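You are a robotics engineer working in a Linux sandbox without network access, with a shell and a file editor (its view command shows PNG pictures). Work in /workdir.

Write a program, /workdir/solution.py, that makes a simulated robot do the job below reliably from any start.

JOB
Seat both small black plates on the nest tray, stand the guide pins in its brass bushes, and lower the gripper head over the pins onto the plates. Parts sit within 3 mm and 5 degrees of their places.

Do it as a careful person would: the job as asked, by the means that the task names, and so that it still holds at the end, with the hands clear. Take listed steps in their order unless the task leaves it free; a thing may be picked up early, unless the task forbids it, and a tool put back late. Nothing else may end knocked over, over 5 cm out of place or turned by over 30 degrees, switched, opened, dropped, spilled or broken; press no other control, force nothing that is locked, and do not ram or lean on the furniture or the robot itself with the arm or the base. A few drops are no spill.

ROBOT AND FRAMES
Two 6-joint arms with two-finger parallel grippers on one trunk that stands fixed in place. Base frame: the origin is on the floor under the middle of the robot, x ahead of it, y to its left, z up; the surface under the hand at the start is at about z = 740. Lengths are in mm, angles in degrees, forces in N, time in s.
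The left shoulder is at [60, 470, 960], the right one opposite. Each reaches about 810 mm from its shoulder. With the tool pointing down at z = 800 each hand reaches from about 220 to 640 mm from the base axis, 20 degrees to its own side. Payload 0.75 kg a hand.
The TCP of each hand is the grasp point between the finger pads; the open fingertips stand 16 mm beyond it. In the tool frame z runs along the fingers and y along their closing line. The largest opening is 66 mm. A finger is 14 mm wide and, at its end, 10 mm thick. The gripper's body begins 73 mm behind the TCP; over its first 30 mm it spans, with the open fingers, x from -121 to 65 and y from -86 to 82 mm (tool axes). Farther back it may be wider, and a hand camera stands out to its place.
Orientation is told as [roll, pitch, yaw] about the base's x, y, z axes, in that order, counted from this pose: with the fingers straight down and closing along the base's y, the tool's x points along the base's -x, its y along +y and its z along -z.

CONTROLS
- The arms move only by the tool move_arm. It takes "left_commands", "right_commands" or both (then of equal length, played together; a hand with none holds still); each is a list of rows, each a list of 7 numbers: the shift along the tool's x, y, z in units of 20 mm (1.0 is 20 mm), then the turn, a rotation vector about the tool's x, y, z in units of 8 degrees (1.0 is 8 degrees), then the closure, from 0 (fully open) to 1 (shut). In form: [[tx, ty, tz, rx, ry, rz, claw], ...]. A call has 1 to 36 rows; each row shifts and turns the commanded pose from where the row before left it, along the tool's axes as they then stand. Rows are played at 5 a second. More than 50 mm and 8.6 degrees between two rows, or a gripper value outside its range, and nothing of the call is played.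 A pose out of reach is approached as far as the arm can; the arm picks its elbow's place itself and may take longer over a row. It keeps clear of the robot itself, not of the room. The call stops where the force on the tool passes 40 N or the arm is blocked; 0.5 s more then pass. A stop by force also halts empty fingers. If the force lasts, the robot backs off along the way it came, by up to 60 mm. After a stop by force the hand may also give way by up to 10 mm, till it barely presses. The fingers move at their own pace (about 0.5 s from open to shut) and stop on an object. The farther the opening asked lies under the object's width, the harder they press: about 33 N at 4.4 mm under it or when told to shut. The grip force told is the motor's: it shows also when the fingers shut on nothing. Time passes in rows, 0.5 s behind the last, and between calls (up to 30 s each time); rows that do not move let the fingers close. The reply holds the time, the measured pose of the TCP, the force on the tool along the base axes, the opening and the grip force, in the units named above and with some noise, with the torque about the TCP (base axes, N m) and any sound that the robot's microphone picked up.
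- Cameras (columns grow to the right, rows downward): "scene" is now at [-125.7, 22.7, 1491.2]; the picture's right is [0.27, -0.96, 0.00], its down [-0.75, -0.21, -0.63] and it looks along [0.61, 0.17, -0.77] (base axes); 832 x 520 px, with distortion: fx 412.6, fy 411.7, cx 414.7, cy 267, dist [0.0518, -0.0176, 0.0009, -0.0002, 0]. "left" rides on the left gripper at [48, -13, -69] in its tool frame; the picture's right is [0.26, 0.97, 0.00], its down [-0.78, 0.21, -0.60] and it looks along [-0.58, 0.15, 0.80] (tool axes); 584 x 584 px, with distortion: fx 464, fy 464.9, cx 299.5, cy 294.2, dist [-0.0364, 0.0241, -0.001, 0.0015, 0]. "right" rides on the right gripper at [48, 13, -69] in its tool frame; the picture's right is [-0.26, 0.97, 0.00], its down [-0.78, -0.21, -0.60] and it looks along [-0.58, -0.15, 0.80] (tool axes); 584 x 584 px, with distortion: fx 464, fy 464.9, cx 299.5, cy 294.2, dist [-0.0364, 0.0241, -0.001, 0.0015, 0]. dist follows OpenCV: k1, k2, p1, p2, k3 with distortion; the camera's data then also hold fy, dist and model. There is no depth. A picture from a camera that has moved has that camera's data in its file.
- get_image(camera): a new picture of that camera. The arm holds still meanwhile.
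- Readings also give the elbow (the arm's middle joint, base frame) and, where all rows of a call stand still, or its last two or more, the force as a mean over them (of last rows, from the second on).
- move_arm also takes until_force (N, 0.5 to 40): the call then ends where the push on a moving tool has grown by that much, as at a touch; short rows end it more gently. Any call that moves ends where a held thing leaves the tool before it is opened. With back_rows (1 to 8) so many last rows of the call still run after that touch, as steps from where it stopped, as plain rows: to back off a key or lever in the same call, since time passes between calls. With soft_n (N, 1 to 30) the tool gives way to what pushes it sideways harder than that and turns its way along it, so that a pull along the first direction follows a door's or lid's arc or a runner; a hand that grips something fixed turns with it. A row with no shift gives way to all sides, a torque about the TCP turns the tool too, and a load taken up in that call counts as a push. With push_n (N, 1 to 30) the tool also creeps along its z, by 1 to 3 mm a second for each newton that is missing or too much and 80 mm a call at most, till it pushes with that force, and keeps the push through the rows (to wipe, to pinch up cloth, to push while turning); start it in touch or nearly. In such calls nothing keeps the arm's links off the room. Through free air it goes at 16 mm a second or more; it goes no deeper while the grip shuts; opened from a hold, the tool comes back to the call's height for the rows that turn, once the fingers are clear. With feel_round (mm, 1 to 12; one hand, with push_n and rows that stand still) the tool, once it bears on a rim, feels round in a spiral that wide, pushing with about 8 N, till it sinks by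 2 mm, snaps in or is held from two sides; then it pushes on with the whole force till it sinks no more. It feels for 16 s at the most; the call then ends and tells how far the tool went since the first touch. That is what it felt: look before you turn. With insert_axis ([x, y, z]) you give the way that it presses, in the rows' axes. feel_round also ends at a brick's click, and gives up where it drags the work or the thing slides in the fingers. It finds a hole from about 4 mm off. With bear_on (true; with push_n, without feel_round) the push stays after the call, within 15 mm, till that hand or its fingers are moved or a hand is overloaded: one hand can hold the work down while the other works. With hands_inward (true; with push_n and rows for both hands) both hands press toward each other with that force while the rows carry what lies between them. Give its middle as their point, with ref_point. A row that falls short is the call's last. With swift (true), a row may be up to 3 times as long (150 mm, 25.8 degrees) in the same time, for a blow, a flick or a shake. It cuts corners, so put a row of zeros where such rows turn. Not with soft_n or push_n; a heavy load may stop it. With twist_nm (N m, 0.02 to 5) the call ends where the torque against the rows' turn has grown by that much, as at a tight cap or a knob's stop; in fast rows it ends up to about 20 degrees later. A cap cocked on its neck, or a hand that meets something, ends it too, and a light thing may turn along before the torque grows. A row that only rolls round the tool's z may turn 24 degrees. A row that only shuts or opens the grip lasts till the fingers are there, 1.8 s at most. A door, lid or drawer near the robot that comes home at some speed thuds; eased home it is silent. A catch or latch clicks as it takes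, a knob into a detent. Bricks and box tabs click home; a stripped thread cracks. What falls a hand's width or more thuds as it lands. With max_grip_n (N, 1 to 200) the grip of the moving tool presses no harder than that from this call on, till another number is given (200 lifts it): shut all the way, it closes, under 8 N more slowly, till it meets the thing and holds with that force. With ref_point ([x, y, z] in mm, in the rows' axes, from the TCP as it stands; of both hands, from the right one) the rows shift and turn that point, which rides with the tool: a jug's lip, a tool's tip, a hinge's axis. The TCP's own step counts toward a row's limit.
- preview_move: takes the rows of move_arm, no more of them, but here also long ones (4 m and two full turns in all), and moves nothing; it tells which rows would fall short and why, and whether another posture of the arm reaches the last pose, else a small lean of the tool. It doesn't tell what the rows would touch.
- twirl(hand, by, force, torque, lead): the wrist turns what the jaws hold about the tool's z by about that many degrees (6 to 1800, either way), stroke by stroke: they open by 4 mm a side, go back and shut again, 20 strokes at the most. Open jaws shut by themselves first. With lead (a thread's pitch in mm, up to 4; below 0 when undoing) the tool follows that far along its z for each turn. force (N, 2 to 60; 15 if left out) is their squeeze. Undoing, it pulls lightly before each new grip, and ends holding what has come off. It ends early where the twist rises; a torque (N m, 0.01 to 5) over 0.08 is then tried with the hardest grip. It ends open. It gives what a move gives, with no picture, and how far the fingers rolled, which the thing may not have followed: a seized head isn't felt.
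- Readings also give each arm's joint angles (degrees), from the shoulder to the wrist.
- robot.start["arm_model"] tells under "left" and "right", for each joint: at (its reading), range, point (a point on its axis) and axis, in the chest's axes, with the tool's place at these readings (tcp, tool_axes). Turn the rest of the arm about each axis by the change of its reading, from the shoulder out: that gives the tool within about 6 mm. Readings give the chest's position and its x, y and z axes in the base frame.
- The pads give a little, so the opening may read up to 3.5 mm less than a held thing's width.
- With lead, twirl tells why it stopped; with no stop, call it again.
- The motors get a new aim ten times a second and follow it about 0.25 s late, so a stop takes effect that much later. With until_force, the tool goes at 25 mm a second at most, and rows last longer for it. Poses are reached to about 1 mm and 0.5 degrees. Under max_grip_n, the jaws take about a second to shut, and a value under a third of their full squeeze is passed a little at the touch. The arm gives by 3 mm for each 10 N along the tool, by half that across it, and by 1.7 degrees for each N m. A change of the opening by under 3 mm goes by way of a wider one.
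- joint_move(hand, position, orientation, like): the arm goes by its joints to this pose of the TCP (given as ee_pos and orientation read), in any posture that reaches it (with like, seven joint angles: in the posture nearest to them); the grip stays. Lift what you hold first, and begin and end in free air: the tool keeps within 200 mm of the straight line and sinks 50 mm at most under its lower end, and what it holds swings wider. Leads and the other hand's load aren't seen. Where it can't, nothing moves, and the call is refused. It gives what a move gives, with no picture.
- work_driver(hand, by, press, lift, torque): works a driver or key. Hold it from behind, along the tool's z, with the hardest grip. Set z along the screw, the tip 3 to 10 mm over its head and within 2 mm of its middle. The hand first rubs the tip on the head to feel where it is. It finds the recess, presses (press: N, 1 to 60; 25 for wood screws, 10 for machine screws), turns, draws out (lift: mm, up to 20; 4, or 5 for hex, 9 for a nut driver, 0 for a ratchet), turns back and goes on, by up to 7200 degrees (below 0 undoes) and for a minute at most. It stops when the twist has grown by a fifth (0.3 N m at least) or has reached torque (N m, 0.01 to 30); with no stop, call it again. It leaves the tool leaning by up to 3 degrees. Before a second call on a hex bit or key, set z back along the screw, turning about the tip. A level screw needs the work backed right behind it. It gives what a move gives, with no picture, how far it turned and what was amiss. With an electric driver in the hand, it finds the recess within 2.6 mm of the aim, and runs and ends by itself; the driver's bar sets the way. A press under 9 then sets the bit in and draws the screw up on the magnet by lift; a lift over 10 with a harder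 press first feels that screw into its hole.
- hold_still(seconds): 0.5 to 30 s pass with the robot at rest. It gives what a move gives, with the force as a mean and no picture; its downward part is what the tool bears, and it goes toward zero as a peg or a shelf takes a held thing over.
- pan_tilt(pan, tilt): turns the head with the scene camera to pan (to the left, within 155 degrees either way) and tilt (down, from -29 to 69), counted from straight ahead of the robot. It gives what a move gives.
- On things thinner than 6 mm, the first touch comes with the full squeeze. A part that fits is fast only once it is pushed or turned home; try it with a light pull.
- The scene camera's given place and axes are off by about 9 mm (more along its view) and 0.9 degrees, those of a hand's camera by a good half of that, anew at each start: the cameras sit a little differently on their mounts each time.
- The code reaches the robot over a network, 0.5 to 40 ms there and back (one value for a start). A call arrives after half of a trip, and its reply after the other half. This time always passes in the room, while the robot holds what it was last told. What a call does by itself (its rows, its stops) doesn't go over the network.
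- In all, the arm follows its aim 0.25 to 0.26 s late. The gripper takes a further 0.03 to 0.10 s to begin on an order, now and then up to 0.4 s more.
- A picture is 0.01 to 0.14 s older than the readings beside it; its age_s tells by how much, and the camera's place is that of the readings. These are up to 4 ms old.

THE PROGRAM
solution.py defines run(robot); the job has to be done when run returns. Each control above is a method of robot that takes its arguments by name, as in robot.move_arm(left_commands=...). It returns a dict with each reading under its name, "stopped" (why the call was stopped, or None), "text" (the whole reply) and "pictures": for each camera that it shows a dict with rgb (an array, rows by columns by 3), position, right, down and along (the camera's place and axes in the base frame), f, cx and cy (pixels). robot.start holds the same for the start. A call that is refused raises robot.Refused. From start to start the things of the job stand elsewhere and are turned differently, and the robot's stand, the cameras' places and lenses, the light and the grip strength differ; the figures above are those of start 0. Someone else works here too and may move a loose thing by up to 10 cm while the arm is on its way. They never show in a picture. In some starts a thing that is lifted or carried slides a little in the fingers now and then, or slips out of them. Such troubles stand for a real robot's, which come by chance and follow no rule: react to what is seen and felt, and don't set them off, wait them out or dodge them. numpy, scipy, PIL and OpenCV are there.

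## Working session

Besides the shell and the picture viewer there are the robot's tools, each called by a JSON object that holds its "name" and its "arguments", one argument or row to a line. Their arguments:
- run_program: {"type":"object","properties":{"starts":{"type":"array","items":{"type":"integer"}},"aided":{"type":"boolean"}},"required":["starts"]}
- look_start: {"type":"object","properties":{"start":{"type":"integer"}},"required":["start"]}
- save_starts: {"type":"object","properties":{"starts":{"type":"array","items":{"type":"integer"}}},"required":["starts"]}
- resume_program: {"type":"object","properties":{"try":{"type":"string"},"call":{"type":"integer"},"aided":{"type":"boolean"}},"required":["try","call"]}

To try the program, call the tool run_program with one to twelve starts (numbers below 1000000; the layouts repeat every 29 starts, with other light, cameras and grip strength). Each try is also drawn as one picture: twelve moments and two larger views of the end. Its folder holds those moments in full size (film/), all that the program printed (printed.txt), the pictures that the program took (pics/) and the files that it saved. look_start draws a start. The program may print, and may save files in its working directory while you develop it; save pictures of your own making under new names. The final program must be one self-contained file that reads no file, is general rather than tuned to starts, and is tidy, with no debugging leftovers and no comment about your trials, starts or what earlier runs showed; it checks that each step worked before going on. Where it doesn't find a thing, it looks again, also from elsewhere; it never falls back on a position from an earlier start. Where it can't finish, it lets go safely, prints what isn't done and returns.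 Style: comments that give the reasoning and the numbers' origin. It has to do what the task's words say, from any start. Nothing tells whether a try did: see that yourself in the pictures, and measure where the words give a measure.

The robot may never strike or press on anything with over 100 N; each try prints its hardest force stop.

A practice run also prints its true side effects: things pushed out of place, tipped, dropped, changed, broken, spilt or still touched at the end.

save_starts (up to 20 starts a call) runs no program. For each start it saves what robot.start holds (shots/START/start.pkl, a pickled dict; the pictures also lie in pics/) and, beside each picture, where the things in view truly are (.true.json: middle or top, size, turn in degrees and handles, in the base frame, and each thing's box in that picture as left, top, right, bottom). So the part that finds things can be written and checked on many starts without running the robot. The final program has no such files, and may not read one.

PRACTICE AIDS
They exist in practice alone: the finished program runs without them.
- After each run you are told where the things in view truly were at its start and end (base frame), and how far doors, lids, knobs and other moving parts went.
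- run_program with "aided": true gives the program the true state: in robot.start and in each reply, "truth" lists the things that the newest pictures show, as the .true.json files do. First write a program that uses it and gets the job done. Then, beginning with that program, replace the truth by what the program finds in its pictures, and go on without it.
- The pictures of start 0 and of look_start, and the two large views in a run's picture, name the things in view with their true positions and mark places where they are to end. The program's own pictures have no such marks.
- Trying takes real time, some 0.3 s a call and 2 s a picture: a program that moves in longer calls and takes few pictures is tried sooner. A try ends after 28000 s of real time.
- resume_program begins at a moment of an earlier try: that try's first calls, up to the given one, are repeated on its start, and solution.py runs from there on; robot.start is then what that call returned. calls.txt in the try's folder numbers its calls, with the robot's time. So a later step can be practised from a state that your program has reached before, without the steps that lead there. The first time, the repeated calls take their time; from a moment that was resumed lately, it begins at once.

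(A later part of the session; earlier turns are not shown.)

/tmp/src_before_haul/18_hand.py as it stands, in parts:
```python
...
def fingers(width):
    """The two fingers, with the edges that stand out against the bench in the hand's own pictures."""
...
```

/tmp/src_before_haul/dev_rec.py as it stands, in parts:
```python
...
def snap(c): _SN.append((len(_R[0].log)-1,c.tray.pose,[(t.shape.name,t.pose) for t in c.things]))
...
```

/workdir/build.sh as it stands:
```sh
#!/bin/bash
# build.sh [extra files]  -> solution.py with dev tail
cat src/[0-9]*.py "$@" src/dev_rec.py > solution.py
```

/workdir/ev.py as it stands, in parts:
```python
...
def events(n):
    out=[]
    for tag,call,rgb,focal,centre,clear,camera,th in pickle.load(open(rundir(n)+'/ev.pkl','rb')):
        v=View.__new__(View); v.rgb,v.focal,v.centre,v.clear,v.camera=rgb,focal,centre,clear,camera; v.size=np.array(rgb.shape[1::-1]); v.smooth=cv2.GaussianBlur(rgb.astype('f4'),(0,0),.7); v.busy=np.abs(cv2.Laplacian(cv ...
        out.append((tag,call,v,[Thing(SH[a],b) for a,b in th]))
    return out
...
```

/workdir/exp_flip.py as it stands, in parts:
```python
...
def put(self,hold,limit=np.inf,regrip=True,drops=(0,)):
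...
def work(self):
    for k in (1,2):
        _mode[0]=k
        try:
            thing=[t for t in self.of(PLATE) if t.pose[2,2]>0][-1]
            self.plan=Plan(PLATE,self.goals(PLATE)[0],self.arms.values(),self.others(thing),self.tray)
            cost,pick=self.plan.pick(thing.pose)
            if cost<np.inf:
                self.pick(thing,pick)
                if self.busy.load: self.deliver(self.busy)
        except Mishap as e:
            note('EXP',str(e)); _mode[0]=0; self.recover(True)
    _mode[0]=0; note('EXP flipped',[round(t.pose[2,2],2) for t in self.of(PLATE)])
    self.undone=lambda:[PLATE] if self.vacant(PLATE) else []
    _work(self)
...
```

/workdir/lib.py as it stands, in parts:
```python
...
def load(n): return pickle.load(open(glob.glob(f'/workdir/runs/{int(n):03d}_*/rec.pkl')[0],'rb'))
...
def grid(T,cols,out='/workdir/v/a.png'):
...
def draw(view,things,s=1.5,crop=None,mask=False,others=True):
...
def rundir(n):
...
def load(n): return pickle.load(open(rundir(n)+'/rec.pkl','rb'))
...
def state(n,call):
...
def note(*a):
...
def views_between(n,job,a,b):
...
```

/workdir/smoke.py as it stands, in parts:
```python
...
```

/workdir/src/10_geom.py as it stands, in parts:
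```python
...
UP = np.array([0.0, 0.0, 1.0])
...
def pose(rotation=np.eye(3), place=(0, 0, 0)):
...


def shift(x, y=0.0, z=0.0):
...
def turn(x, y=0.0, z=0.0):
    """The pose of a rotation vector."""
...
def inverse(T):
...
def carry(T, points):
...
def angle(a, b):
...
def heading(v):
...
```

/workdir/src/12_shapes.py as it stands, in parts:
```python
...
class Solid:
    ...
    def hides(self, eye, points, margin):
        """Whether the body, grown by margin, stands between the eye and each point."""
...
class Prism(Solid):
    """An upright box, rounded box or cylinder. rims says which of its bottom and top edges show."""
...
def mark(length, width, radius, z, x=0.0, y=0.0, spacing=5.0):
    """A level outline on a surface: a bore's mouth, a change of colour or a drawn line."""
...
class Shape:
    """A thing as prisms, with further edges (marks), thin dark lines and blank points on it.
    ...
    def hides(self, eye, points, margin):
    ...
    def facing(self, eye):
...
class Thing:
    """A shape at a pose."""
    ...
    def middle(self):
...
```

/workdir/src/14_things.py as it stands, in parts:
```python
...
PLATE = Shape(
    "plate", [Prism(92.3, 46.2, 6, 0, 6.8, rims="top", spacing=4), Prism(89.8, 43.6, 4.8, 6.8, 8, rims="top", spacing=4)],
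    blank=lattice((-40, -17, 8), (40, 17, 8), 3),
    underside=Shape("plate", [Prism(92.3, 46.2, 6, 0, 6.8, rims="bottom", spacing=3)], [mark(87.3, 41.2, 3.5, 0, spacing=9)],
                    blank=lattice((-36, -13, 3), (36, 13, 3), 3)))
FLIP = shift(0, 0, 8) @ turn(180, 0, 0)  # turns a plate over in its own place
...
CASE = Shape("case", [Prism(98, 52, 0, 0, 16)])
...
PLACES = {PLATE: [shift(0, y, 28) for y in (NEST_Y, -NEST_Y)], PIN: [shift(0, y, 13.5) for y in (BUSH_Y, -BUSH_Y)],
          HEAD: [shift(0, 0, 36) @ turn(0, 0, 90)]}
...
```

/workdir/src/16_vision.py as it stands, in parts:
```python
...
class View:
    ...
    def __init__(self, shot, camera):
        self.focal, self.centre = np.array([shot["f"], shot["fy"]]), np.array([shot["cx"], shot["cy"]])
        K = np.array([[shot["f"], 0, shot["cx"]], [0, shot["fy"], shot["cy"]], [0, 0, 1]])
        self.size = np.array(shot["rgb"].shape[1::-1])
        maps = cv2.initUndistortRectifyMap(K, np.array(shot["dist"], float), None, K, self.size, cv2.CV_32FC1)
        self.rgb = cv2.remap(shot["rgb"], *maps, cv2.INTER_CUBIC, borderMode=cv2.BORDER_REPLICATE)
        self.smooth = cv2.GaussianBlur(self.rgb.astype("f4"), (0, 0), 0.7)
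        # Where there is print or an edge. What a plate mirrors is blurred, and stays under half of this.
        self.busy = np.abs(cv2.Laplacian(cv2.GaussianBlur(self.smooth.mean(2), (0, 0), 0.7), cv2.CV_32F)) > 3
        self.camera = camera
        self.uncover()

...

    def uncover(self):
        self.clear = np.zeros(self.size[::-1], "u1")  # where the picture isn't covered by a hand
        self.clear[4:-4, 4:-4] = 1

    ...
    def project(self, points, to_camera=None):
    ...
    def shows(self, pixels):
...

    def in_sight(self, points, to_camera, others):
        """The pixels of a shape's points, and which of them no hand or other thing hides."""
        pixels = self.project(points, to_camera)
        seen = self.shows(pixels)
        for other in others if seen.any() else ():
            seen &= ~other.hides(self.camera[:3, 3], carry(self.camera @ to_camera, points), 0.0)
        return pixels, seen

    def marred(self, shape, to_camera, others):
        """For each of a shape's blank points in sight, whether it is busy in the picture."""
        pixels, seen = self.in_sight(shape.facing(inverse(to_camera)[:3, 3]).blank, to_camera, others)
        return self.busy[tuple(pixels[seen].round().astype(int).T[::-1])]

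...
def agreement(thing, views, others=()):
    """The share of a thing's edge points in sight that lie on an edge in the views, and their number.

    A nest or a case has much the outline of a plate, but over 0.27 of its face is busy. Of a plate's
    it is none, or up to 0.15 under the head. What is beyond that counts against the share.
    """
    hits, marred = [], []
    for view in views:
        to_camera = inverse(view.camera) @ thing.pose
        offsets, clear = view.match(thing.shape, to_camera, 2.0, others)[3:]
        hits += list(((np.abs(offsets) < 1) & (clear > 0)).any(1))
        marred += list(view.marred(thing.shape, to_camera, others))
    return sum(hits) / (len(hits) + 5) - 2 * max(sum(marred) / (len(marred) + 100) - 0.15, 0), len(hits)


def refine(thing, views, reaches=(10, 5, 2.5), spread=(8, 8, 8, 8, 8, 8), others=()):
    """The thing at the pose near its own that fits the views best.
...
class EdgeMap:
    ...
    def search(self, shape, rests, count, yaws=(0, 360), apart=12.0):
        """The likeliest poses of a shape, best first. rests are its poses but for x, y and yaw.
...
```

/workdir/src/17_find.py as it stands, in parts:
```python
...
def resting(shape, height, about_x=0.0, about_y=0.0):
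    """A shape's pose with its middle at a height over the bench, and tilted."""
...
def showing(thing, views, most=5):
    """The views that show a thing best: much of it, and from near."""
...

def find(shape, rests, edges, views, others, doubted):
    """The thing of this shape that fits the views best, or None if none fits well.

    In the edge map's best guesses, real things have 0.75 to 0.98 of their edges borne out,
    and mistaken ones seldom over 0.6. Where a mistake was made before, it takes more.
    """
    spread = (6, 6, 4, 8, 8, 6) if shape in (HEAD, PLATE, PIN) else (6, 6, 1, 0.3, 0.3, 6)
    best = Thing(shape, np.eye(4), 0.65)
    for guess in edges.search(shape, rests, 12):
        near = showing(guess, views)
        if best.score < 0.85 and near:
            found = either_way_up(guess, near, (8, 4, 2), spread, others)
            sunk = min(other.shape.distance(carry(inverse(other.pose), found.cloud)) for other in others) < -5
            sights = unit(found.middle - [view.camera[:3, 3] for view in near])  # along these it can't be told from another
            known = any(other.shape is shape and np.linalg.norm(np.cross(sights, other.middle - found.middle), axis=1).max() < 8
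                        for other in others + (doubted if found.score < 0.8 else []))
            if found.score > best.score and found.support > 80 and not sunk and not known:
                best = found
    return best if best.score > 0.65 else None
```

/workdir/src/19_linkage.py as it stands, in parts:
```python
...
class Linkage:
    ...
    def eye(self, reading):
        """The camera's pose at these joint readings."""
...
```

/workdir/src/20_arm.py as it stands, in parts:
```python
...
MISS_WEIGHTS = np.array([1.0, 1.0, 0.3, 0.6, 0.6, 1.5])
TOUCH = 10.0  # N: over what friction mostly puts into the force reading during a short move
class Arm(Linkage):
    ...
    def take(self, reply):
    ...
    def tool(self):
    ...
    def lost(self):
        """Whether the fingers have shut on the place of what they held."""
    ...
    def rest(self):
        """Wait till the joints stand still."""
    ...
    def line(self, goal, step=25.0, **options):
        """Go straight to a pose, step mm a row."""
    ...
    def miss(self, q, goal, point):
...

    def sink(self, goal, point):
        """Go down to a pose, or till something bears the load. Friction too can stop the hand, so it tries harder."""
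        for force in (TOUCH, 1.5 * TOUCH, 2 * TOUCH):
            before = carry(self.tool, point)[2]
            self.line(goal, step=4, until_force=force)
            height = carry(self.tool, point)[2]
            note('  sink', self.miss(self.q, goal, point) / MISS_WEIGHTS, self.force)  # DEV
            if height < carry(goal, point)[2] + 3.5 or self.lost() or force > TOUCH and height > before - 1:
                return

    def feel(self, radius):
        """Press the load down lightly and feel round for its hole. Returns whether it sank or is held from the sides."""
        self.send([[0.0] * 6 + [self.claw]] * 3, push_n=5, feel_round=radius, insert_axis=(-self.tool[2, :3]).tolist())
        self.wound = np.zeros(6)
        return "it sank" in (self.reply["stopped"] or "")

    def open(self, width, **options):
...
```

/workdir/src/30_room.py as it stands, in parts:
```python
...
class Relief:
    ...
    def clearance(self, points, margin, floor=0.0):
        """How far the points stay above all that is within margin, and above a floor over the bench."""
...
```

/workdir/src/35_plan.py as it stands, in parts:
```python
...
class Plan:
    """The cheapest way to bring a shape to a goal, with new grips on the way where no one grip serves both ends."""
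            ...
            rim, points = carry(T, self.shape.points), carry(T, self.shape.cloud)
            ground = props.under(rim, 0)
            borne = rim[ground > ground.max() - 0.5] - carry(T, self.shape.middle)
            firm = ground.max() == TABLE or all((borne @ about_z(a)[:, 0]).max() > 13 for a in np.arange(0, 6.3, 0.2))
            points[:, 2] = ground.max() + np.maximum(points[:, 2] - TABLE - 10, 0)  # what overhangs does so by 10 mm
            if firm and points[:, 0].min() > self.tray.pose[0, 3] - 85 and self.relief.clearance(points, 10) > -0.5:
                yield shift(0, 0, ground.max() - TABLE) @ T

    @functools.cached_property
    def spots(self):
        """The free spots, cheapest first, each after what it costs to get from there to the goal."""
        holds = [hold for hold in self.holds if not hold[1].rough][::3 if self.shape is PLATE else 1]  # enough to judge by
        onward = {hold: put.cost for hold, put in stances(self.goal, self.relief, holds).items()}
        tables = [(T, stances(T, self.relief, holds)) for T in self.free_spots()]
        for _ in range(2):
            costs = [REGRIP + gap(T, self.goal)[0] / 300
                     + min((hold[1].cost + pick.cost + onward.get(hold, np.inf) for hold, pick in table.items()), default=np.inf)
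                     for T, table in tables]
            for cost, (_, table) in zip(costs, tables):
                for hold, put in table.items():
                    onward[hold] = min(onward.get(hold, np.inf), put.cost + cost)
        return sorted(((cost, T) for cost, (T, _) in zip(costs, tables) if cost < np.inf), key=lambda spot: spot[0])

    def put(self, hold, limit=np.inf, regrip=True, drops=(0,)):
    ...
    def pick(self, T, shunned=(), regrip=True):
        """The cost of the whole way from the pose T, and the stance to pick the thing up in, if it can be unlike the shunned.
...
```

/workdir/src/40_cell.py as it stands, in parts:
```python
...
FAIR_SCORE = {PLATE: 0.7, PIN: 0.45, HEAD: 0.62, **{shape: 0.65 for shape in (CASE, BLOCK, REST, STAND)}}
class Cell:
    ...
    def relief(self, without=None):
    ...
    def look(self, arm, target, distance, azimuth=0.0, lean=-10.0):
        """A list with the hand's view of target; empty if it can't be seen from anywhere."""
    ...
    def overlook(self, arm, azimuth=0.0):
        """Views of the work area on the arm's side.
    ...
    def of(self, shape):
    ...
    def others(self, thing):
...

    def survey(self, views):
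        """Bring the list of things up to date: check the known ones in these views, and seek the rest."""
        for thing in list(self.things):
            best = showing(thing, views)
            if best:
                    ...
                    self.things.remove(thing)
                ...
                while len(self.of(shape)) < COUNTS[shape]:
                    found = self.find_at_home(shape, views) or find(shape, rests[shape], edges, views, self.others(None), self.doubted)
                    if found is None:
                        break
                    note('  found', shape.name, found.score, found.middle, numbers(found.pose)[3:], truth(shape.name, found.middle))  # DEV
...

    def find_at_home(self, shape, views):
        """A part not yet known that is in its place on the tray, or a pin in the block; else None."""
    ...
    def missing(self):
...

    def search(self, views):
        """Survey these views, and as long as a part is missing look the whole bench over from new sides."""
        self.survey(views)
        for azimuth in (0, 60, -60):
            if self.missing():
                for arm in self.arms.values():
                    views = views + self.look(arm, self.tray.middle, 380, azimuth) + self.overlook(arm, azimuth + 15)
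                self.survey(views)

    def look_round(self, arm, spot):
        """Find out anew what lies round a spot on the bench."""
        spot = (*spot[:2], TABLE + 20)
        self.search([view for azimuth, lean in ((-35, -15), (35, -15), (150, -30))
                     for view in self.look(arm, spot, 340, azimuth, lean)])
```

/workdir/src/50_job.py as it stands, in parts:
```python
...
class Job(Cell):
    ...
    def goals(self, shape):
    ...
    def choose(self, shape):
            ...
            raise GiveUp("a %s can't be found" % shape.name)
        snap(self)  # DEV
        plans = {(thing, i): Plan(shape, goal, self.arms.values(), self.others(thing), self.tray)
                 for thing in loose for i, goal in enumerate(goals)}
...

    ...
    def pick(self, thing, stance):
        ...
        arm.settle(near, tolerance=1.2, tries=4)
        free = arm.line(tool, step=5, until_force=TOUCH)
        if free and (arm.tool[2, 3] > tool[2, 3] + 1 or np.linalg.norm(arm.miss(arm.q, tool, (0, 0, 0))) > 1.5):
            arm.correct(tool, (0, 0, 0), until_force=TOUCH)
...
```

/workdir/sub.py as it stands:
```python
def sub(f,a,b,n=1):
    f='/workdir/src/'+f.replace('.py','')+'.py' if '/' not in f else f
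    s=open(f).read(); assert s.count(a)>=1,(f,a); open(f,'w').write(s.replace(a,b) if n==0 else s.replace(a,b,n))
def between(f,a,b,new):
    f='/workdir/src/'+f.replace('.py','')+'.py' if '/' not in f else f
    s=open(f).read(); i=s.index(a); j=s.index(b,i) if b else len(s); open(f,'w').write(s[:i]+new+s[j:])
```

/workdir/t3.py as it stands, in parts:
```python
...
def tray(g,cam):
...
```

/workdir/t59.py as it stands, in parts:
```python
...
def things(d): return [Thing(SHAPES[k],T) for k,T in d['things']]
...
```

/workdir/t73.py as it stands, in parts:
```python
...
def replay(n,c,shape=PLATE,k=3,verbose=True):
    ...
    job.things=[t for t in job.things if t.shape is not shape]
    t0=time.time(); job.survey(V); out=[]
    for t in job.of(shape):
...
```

```bash
cd /workdir; cat > t74.py <<'E'
from ev import *
j1=state('32.0',138); V1=views_between('32.0',j1,126,138); j1.things=j1.things[:-1]
j2=state('27.23',171); V2=views_between('27.23',j2,158,700); j2.things=j2.things[:-1]
T1=shift(320,-66,744)@turn(0,0,149)@shift(-PLATE.middle)@FLIP; T2=pickle.load(open('/tmp/upset.pkl','rb'))@FLIP
W=showing(Thing(PLATE,T2),V2,80); d=[np.linalg.norm(v.camera[:3,3]-T2[:3,3]) for v in W]; near=[v for v,x in zip(W,d) if x<220][::5]; far=[v for v,x in zip(W,d) if x>220]
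UP_=[(v,th[0].pose) for n in('28.25','27.20','26.14','26.13','28.10') for tag,c,v,th in events(n) if tag=='hover' and th[0].shape is PLATE and agreement(th[0],[v])[0]>.7]
B=PLATE.underside.blank
def U(foot,inner,sp=3):
    s=Shape('plate',[Prism(92.3,46.2,6,0,foot or 6.8,rims='bottom top' if foot else 'bottom',spacing=sp)],[mark(87.3,41.2,3.5,0,spacing=inner)],blank=B); return s
if __name__=='__main__':
  for foot,inner in ((0,9),(6.8,9),(8,9),(6.8,4),(8,4)):
    PLATE.underside=U(foot,inner); F=lambda T,V,j:refine(Thing(PLATE,T),V,(8,4,2),(6,6,4,8,8,6),j.others(None))
    a=F(T1,V1,j1); N=lambda T,v,o=():refine(Thing(PLATE,T),[v],(16,8,4,2),(3,3,1.5,1.5,1.5,3),o).score
    print(foot,inner,'32.0 %.2f'%a.score,a.middle,'far',[round(float(F(T2,vs,j2).score),2) for vs in (far[:3],far[::11],far[::15])],'near',np.percentile([N(T2,v,j2.others(None)) for v in near],[0,50]),'upright',np.percentile([N(T@FLIP,v) for v,T in UP_],[50,100]))
  PLATE.underside=U(8,9); a=refine(Thing(PLATE,T1),V1,(8,4,2),(6,6,1,1,1,6),j1.others(None))
  grid([draw(v,[x],4,crop=10) for v in V1 for x in (a,)]+[cv2.resize(draw(v,[],4)[int(4*(v.project(a.corners)[:,1].min()-10)):int(4*(v.project(a.corners)[:,1].max()+10)),int(4*(v.project(a.corners)[:,0].min()-10)):int(4*(v.project(a.corners)[:,0].max()+10))],None,fx=1,fy=1) for v in V1],3)
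E
python t74.py
```

```text
0 9 32.0 0.73 [319.65 -66.28 742.1 ] far [0.8, 0.85, 0.83] near [0.81 0.9 ] upright [0.64 0.7 ]
6.8 9 32.0 0.69 [320.58 -70.71 749.49] far [0.81, 0.86, 0.82] near [0.81 0.9 ] upright [0.63 0.7 ]
8 9 32.0 0.67 [320.57 -70.45 748.45] far [0.82, 0.85, 0.83] near [0.81 0.9 ] upright [0.63 0.7 ]
6.8 4 32.0 0.68 [320.56 -70.48 749.4 ] far [0.79, 0.82, 0.79] near [0.85 0.92] upright [0.51 0.67]
8 4 32.0 0.69 [320.6  -70.49 749.59] far [0.77, 0.81, 0.78] near [0.85 0.92] upright [0.51 0.67]
```

View /workdir/v/a.png

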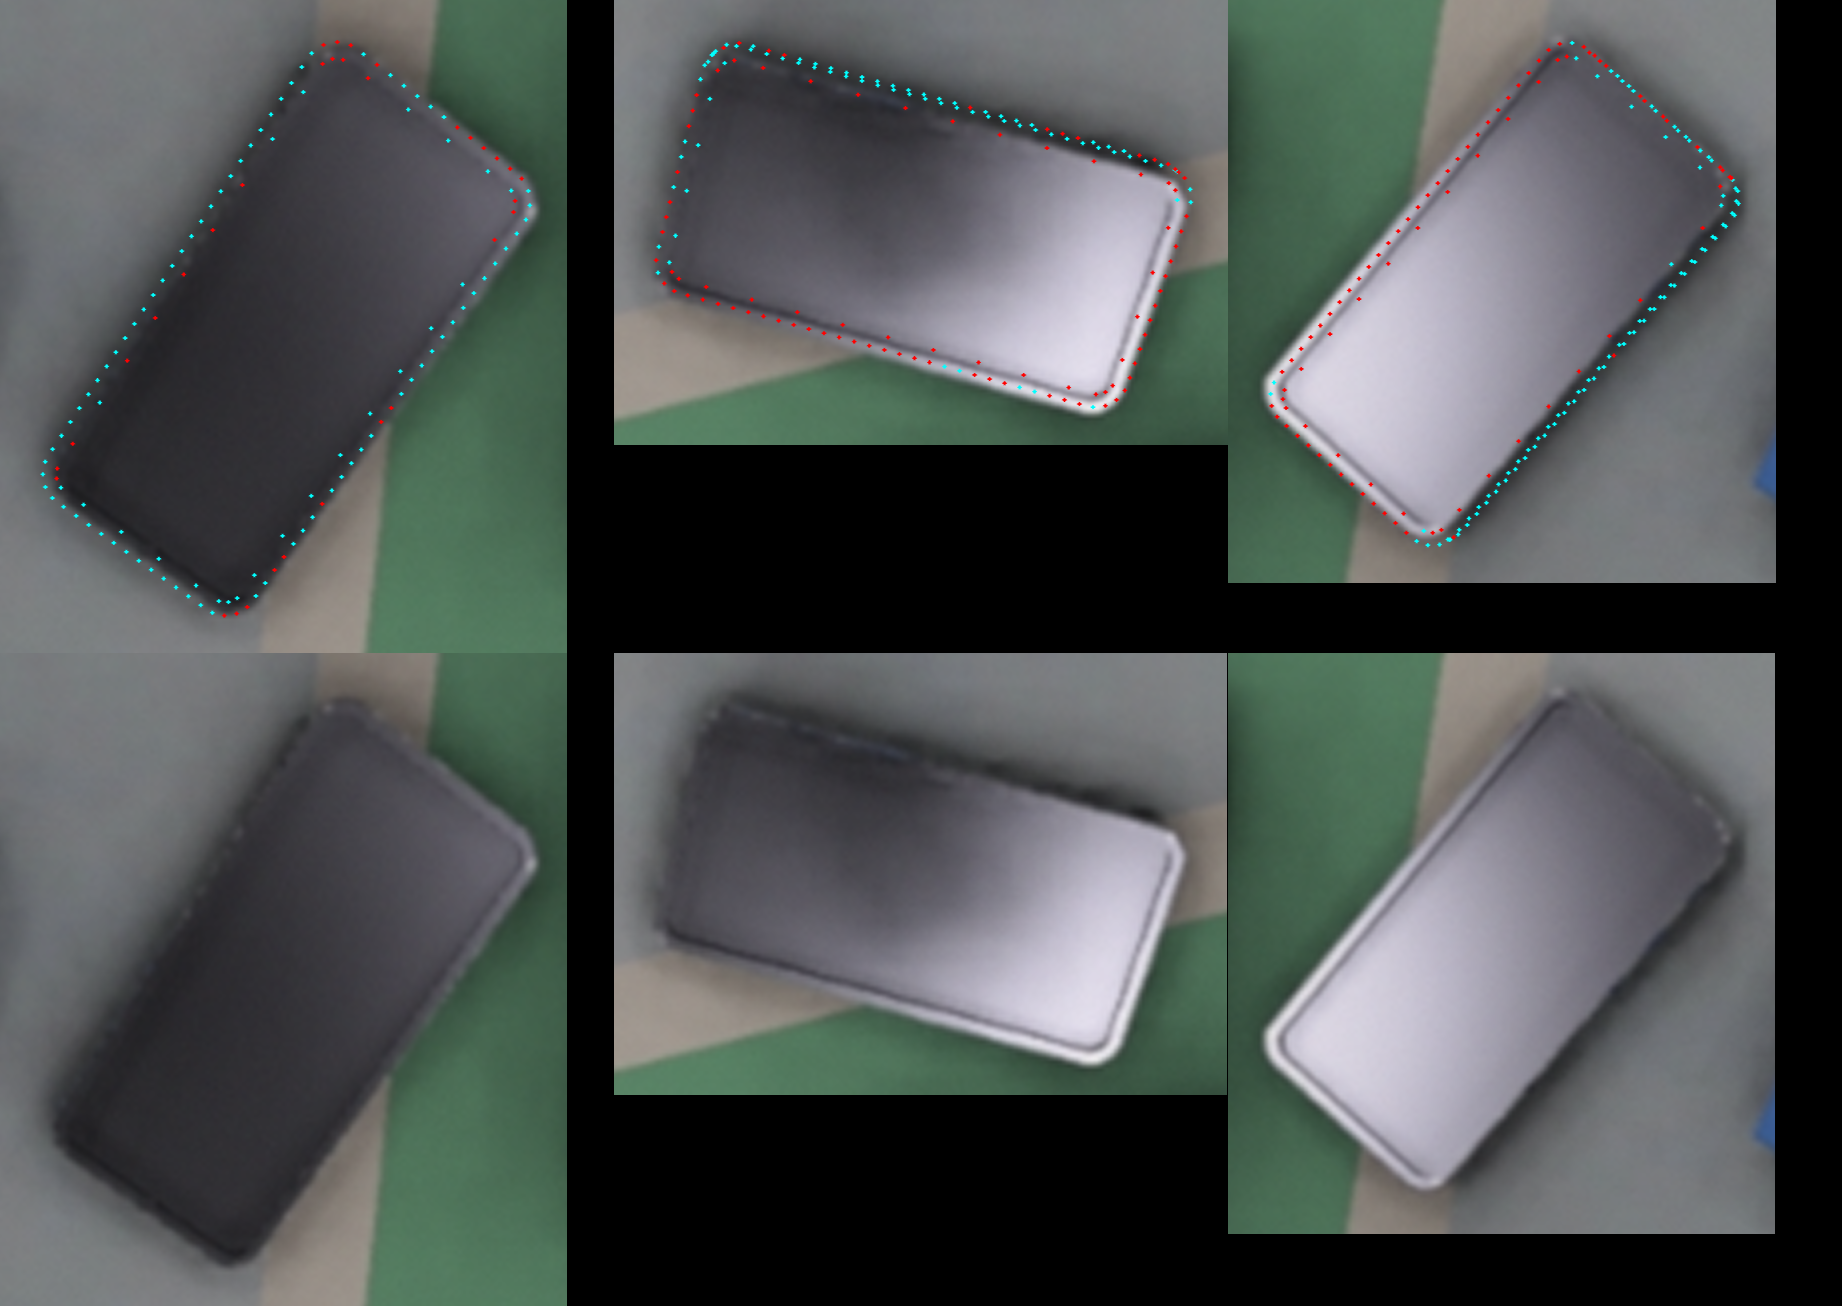

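```bash
cd /workdir; cat > t75.py <<'E'
from ev import *
import multiprocessing as mp
def share(t,V,others,th,margin,col):
    M=[]
    for v in V:
        if not hasattr(v,'lap'): v.lap=np.abs(cv2.Laplacian(cv2.GaussianBlur(v.smooth.mean(2),(0,0),.7),cv2.CV_32F)); v.col=np.ptp(v.smooth,axis=2)>.25*v.smooth.max(2)+8
        P=carry(t.pose,t.shape.facing(carry(inverse(t.pose),v.camera[:3,3])).blank); u=v.project(P); ok=v.shows(u)
        for o in others: ok&=~o.hides(v.camera[:3,3],P,margin)
        i=tuple(u[ok].round().astype(int).T[::-1]); M+=list((v.lap[i]>th)|(v.col[i]&col))
    return sum(M)/(len(M)+100)
OPT=[(3,0,False),(3,3,False),(2,3,False),(2,3,True),(1.5,3,True),(99,3,True)]
def one(d):
    R=[]; n='%d.%s'%(int(d[5:8]),d.split('start')[1].split('/')[0]); L=load(n); S=lambda k,t,V,o:R.append((k,n,[share(t,V,o,*x) for x in OPT]))
    for tag,c,v,th in events(n) if n!='27.23' else []:
        if tag in('hover','held','after') and th[0].shape is PLATE:
            job=state(n,c); oth=[t for t in job.others(None) if np.linalg.norm(t.middle-th[0].middle)>15]
            if tag=='held': side=L[c][1]['camera']; oth=[Thing(fingers(L[c-1][2][side+'_gripper_width'])[0],np.eye(4))]
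            if agreement(th[0],[v],oth)[0]>.72: S('near',th[0],[v],oth)
    c0=pickle.load(open(rundir(n)+'/snap.pkl','rb'))[0][0]; job=state(n,c0); V=views_between(n,job,5,c0)
    for k,TH in (('far',job.of(PLATE)),('nest',[Thing(PLATE,g) for g in job.goals(PLATE)]),('case',[Thing(PLATE,c.pose@shift(0,0,16)) for c in job.of(CASE)])):
        for t in TH:
            W=[v for v in showing(t,V,19) if np.linalg.norm(v.camera[:3,3]-t.middle)>280]
            for w in (W[:3],W[-2:]):
                if len(w)>1: S(k,t,w,job.others(t))
    if 'rests on the plates' in open(rundir(n)+'/printed.txt').read():
        job=state(n,9999); V=views_between(n,job,len(L)-22,len(L)-1)[-3:]; TH=[Thing(s,g) for s in PLACES for g in job.goals(s)]
        for t in TH[:2]: S('end',t,V,[o for o in TH if o is not t]+[job.tray])
    return R
R=sum(mp.Pool(4).map(one,sorted(glob.glob('runs/02[6-8]_*/ev.pkl')+glob.glob('runs/030_*/ev.pkl'))),[]); print(OPT)
for k in ('near','far','end','nest','case'):
    A=np.array([r[2] for r in R if r[0]==k]); print(k,len(A)); print(np.percentile(A,[0,5,50] if k in('nest','case') else [50,95,100],axis=0))
E
nproc; python t75.py
```

```text
2
[(3, 0, False), (3, 3, False), (2, 3, False), (2, 3, True), (1.5, 3, True), (99, 3, True)]
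near 306
[[0.   0.   0.   0.   0.   0.  ]
 [0.   0.   0.01 0.01 0.02 0.  ]
 [0.05 0.05 0.06 0.06 0.07 0.  ]]
far 88
[[0.   0.   0.   0.   0.   0.  ]
 [0.15 0.15 0.17 0.17 0.18 0.  ]
 [0.46 0.46 0.51 0.51 0.53 0.  ]]
end 34
[[0.1  0.   0.01 0.01 0.02 0.  ]
 [0.13 0.01 0.02 0.02 0.04 0.  ]
 [0.15 0.01 0.03 0.03 0.04 0.  ]]
nest 88
[[0.19 0.19 0.2  0.2  0.21 0.  ]
 [0.2  0.2  0.24 0.24 0.26 0.  ]
 [0.27 0.27 0.31 0.31 0.34 0.  ]]
case 88
[[0.19 0.19 0.23 0.37 0.38 0.17]
 [0.24 0.24 0.31 0.44 0.46 0.22]
 [0.36 0.36 0.41 0.62 0.62 0.39]]
```

```bash
cd /workdir; cat > /tmp/e.py <<'E'
from sub import *
between('16_vision','''        # Where there is print''','''        self.camera = camera
        self.uncover()''','')
sub('16_vision','''    def uncover(self):
''','''    @functools.cached_property
    def busy(self):
        """Where there is print, an edge or colour. What a plate mirrors is blurred and grey, and stays under half of this."""
        sharp = np.abs(cv2.Laplacian(cv2.GaussianBlur(self.smooth.mean(2), (0, 0), 0.7), cv2.CV_32F)) > 2
        return sharp | (np.ptp(self.smooth, axis=2) > 0.25 * self.smooth.max(2) + 8)

    def uncover(self):
''')
sub('16_vision','def in_sight(self, points, to_camera, others):','def in_sight(self, points, to_camera, others, margin=0.0):')
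sub('16_vision','carry(self.camera @ to_camera, points), 0.0)','carry(self.camera @ to_camera, points), margin)')
sub('16_vision','.blank, to_camera, others)','.blank, to_camera, others, 3.0)')
sub('16_vision','''    A nest or a case has much the outline of a plate, but over 0.27 of its face is busy. Of a plate's
    it is none, or up to 0.15 under the head. What is beyond that counts against the share.
''','''    Blank points that are busy count against it: a nest or a case has much the outline of a plate,
    but a fifth of its face or more is busy.
''')
sub('16_vision','- 2 * max(sum(marred) / (len(marred) + 100) - 0.15, 0), len(hits)','- 1.5 * sum(marred) / (len(marred) + 100), len(hits)')
sub('17_find','def find(shape, rests, edges, views, others, doubted):','def find(shape, rests, edges, views, others, doubted, least):')
sub('17_find','"""The thing of this shape that fits the views best, or None if none fits well.','"""The thing of this shape that fits the views best, or None if none scores at least so much.')
sub('17_find','best = Thing(shape, np.eye(4), 0.65)','best = Thing(shape, np.eye(4), least)')
sub('17_find','return best if best.score > 0.65 else None','return best if best.score > least else None')
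sub('40_cell','''    def survey(self, views):
        """Bring the list of things up to date: check the known ones in these views, and seek the rest."""
''','''    def survey(self, views, least):
        """Bring the list of things up to date: check the known ones in these views, and seek the rest.

        A part has to score at least so much.
        """
''')
sub('40_cell','''                    found = self.find_at_home(shape, views) or find(shape, rests[shape], edges, views, self.others(None), self.doubted)
''','''                    found = self.find_at_home(shape, views) or find(shape, rests[shape], edges, views, self.others(None),
                                                                    self.doubted, least if shape in PLACES else FAIR_SCORE[shape])
''')
between('40_cell','    def search(self, views):','    def look_round','''    def search(self, views):
        """Survey these views, and as long as a part is missing look the whole bench over from new sides.

        The more views there are, the less chance a mistaken find has, so the less is asked of a true one.
        """
        self.survey(views, 0.75)
        for azimuth, least in ((0, 0.68), (60, 0.63), (-60, 0.58)):
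            if self.missing():
                for arm in self.arms.values():
                    views = views + self.look(arm, self.tray.middle, 380, azimuth) + self.overlook(arm, azimuth + 15)
                self.survey(views, least)

''')
E
PYTHONPATH=. python /tmp/e.py; sed -i 's/; v.busy=np.abs(cv2.Laplacian(cv2.GaussianBlur(v.smooth.mean(2),(0,0),.7),cv2.CV_32F))>3//' ev.py t59.py; sed -i 's/job.survey(V)/job.survey(V,float(os.environ.get("LEAST",.62)))/' t73.py
python t73.py 32.0:138 32.0:176 32.3:101; cat > t76.py <<'E'
from ev import *
for d in sorted(glob.glob('runs/02[6-8]_*/ev.pkl')+glob.glob('runs/030_*/ev.pkl')):
    n='%d.%s'%(int(d[5:8]),d.split('start')[1].split('/')[0])
    c0=pickle.load(open(rundir(n)+'/snap.pkl','rb'))[0][0]; job=state(n,c0); V=views_between(n,job,5,c0)
    for t in job.of(PLATE):
        m=[(round(float(np.mean(x)),2),int(np.linalg.norm(v.camera[:3,3]-t.middle))) for v in showing(t,V,19) for x in [v.marred(PLATE,inverse(v.camera)@t.pose,job.others(t))] if len(x)>30]
        if max(m)[0]>.08: print(n,t.middle.round(),'%.2f'%refine(t,showing(t,V),(3,2),others=job.others(t)).score,[x for x in m if x[0]>.08],len(m))
E
python t76.py
```

```text
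32.0 138 21s | [565.  60. 745.] 0.79 tilt 1 (off 3) | [319. -70. 748.] 0.67 tilt 175 (off 7) | truth [([563, 62, 744], 0), ([316, -65, 744], 180)]
32.0 176 15s | [567.  60. 744.] 0.84 tilt 0 (off 5) | [457.  19. 765.] 0.72 tilt 178 (off 116) | truth [([563, 62, 744], 0), ([316, -65, 744], 180)]
32.3 101 7s | [505. -94. 752.] 0.95 tilt 10 (off 4) | [512. 146. 753.] 0.93 tilt 11 (off 4) | truth [([510, 149, 752], 10), ([505, -90, 752], 10)]
26.13 [441.  87. 752.] 0.89 [(0.13, 455)] 19
26.13 [521. -55. 752.] 0.96 [(0.09, 457), (0.91, 478), (0.36, 438), (0.72, 608)] 10
26.14 [461. 304. 744.] 0.85 [(0.09, 535), (0.11, 567)] 14
26.14 [454. -26. 753.] 0.88 [(0.09, 473)] 9
26.15 [517.  81. 759.] 0.91 [(0.09, 519)] 18
26.15 [571.  13. 755.] 0.86 [(0.36, 464), (0.17, 577)] 10
26.16 [ 590. -109.  745.] 0.89 [(0.15, 478), (0.27, 626)] 9
26.17 [ 430. -101.  745.] 0.90 [(0.1, 462)] 9
26.7 [ 530. -132.  753.] 0.95 [(0.13, 470), (0.23, 617)] 8
27.18 [ 429. -120.  744.] 0.79 [(0.13, 457)] 9
27.18 [450. -13. 757.] 0.77 [(0.17, 534)] 14
27.20 [442. 153. 752.] 0.91 [(0.15, 496)] 17
27.20 [ 509. -130.  753.] 0.85 [(0.1, 508), (0.19, 633)] 10
27.22 [ 476. -108.  744.] 0.89 [(0.12, 420), (0.18, 427)] 9
27.22 [548. 116. 758.] 0.81 [(0.13, 400)] 17
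27.23 [589. 110. 744.] 0.78 [(0.16, 485), (0.11, 533), (0.28, 630), (0.09, 479)] 9
27.24 [524.  10. 759.] 0.86 [(0.17, 587)] 10
27.4 [570.  11. 744.] 0.85 [(0.1, 627)] 9
28.10 [596. -98. 745.] 0.86 [(0.23, 487), (0.21, 623)] 8
28.10 [478. -52. 754.] 0.88 [(0.1, 417)] 16
28.25 [448.  61. 758.] 0.86 [(0.09, 363), (0.12, 519)] 19
28.25 [541. -53. 744.] 0.90 [(0.18, 494), (0.24, 629)] 8
28.26 [ 579. -103.  744.] 0.91 [(0.1, 644)] 10
28.26 [ 417. -217.  744.] 0.91 [(0.12, 455)] 10
30.13 [441.  87. 752.] 0.90 [(0.15, 456)] 19
30.13 [522. -55. 752.] 0.97 [(0.09, 456), (0.9, 478), (0.34, 438), (0.72, 606)] 10
30.18 [ 428. -121.  745.] 0.82 [(0.12, 457)] 9
30.18 [450. -13. 757.] 0.78 [(0.11, 389), (0.21, 534)] 14
30.19 [ 496. -207.  753.] 0.83 [(0.09, 493)] 7
30.9 [517.  81. 754.] 0.89 [(0.11, 534)] 15
```

```bash
cd /workdir; cat > t77.py <<'E'
from lib import *
n=sys.argv[1]; L=load(n); job=state(n,int(sys.argv[2]))
for c in range(int(sys.argv[2]),int(sys.argv[3])+1):
    name,k,r=L[c]
    if name=='get_image': print(c,name); continue
    s=[x for x in('left','right') if x+'_commands' in k]; s=s[0] if s else sys.argv[4] if len(sys.argv)>4 else 'left'; a=job.arms[s]; a.take(r)
    print(c,name,len(k.get(s+'_commands',[])),k.get('until_force'),a.tool[:3,3],'q',a.q,'F',a.force,'w',a.width,(r['stopped'] or '')[11:60])
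E
python t77.py 32.5 104 110; python t77.py 32.0 77 83; python ev.py 32.5 2 1 c109 c109b
```

```text
104 get_image
105 move_arm 3 None [469.87 223.7  770.28] q [28.85 39.6  88.74  6.97 51.81  2.38] F [ 1.8 -1.1  1.2] w 58.5 
106 move_arm 2 None [472.67 223.4  771.84] q [28.85 39.6  88.34  6.57 51.81  3.08] F [-5.7  2.8  1.6] w 58.5 
107 move_arm 4 10.0 [473.09 223.05 767.79] q [28.75 40.1  88.34  6.97 51.21  1.88] F [-1.6  0.6  4.2] w 58.5 row 4 (left hand): the force on the tool changed 
108 hold_still 0 None [473.2  223.3  767.77] q [28.75 40.1  88.34  6.87 51.21  1.98] F [-1.5  0.5  1.1] w 58.3 
109 get_image
110 move_arm 3 None [472.89 222.83 767.74] q [28.85 40.1  88.34  6.77 51.21  1.98] F [-1.8  0.7  0.9] w 58.3 Traceback (most recent call last):
  File "/workdir/t77.py", line 2, in <module>
    n=sys.argv[1]; L=load(n); job=state(n,int(sys.argv[2]))
                                  ~~~~~^^^^^^^^^^^^^^^^^^^^
  File "/workdir/lib.py", line 55, in state
    c,tp,TH=[s for s in pickle.load(open(rundir(n)+'/snap.pkl','rb')) if s[0]<=call][-1]
            ~~~~~~~~~~~~~~~~~~~~~~~~~~~~~~~~~~~~~~~~~~~~~~~~~~~~~~~~~~~~~~~~~~~~~~~~^^^^
IndexError: list index out of range
```

View /workdir/v/a.png

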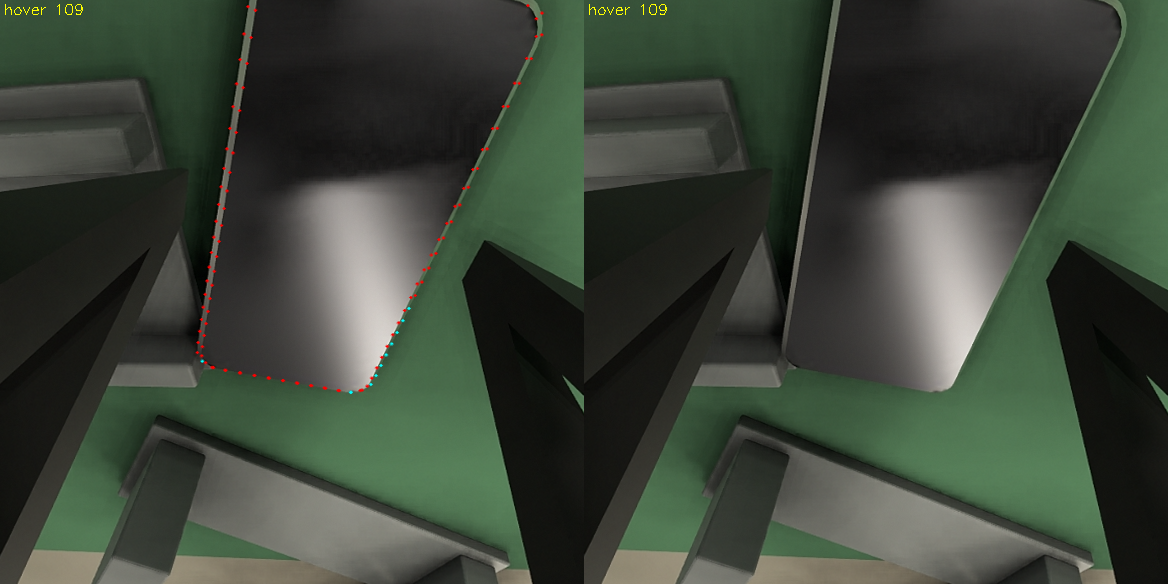

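```bash
cd /workdir; cat > /tmp/e.py <<'E'
from sub import *
between('20_arm','    def sink(self','    def feel(','''    def sink(self, goal, point=(0, 0, 0)):
        """Go down to a pose, or till something is in the way. Returns whether it has got there, or nearly.

        Friction too can stop the hand, so it tries harder as long as that brings it on.
        """
        for force in (TOUCH, 1.5 * TOUCH, 2 * TOUCH):
            before = carry(self.tool, point)[2]
            self.line(goal, step=4, until_force=force)
            height = carry(self.tool, point)[2]
            note('  sink', self.miss(self.q, goal, point) / MISS_WEIGHTS, self.force)  # DEV
            if height < carry(goal, point)[2] + 3.5:
                return True
            if self.lost() or force > TOUCH and height > before - 1:
                break
        return False

''')
sub('50_job','''        free = arm.line(tool, step=5, until_force=TOUCH)
        if free and (arm.tool''','''        if arm.sink(tool) and (arm.tool''')
E
PYTHONPATH=. python /tmp/e.py; cat > t78.py <<'E'
from lib import *
import time
job=state('32.5',75); job.things=[t for t in job.things if t.shape is not PLATE]
plan=Plan(PLATE,job.goals(PLATE)[0],job.arms.values(),job.things+[job.tray],job.tray); print(len(plan.spots),job.tray.middle)
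rng=np.random.default_rng(0); k=0
while k<24:
    T=shift(rng.uniform(260,640),rng.uniform(-200,380),0)@turn(0,0,rng.uniform(0,180))@resting(PLATE,4)@FLIP
    if plan.relief.clearance(carry(T,PLATE.cloud),4)<-.5: continue
    k+=1; t0=time.time(); cost,p=plan.pick(T); put=p and plan.put((p.arm,p.grip))
    print(carry(T,PLATE.middle)[:2].round(),round(heading(T[:3,0])),'%.1f'%cost,p and (p.arm.side,round(angle((p.pose@p.grip.pose)[:3,2],-UP))),put and (round(angle((put.pose@put.grip.pose)[:3,2],-UP)),put.pose[:2,3].round()),'%.0fs'%(time.time()-t0))
E
python t78.py
```

```text
200 [318.64 234.99 756.97]
[ 586. -181.] 131 21.2 ('right', 33) (72, array([545., -21.])) 5s
[445. 316.] 168 24.0 ('left', 40) (68, array([430., 237.])) 23s
[598. -68.] 112 inf None None 0s
[563. -66.] 9 16.4 ('right', 33) (72, array([545., -21.])) 6s
[481. -27.] 121 12.4 ('left', 33) (72, array([447., 333.])) 3s
[427. 354.] 90 10.2 ('left', 33) (72, array([447., 333.])) 4s
[621.  67.] 136 14.1 ('left', 33) (72, array([447., 333.])) 1s
[ 614. -133.] 131 inf None None 0s
[588. 369.] 172 25.2 ('left', 40) (67, array([430., 237.])) 7s
[573.  78.] 42 24.5 ('left', 40) (68, array([464., 297.])) 1s
[565. 336.] 48 10.1 ('left', 33) (72, array([447., 333.])) 3s
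[597. -69.] 22 17.1 ('right', 33) (72, array([545., -21.])) 3s
[624.  14.] 99 inf None None 0s
[486. 292.] 26 10.1 ('left', 33) (72, array([447., 333.])) 3s
[573.  41.] 149 12.0 ('left', 33) (72, array([447., 333.])) 3s
[508. -41.] 126 16.1 ('left', 33) (72, array([447., 365.])) 6s
[ 619. -126.] 156 21.5 ('right', 33) (72, array([545., -21.])) 2s
[446. 366.] 140 10.6 ('left', 33) (72, array([447., 333.])) 3s
[595.  96.] 62 inf None None 0s
[638. -17.] 33 22.0 ('right', 43) (62, array([545., -21.])) 0s
[587. -57.] 25 17.4 ('right', 33) (72, array([545., -21.])) 3s
[410. 328.] 101 11.7 ('left', 33) (72, array([447., 333.])) 3s
[ 536. -149.] 71 16.4 ('right', 33) (72, array([545., -21.])) 4s
[592.  74.] 164 10.8 ('left', 33) (72, array([447., 333.])) 1s
```

```bash
cd /workdir; python - <<'E'
s=open('exp_flip.py').read()
s=s.replace("""    for k in (1,2):
        _mode[0]=k
""","""    for k,thing in enumerate(self.of(PLATE)*2):
        _mode[0]=k+1
        if thing not in self.things: continue
""").replace("""            thing=[t for t in self.of(PLATE) if t.pose[2,2]>0][-1]
""","            snap(self)\n")
open('exp_flip.py','w').write(s)
E
./build.sh exp_flip.py; (timeout 280 python smoke.py 27.22 | tail -3)
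```

```text
Traceback (most recent call last):
  File "/workdir/smoke.py", line 16, in <module>
    try: run(r)
         ~~~^^^
  File "/workdir/src/50_job.py", line 356, in run
    job.work()
    ~~~~~~~~^^
  File "/workdir/src/50_job.py", line 323, in work
    self.deliver(self.busy)
    ~~~~~~~~~~~~^^^^^^^^^^^
  File "/workdir/src/50_job.py", line 218, in deliver
    view = self.check_load(arm)
  File "/workdir/src/50_job.py", line 179, in check_load
    view = self.picture(arm)
  File "/workdir/src/40_cell.py", line 37, in picture
    view = View(self.robot.get_image(camera=arm.side)["pictures"][arm.side], np.eye(4))
                ~~~~~~~~~~~~~~~~~~~~~~~~~~~~~~~~~~~~~~~~~~~~~~~~~^^^^^^^^^^
KeyError: 'right'
```

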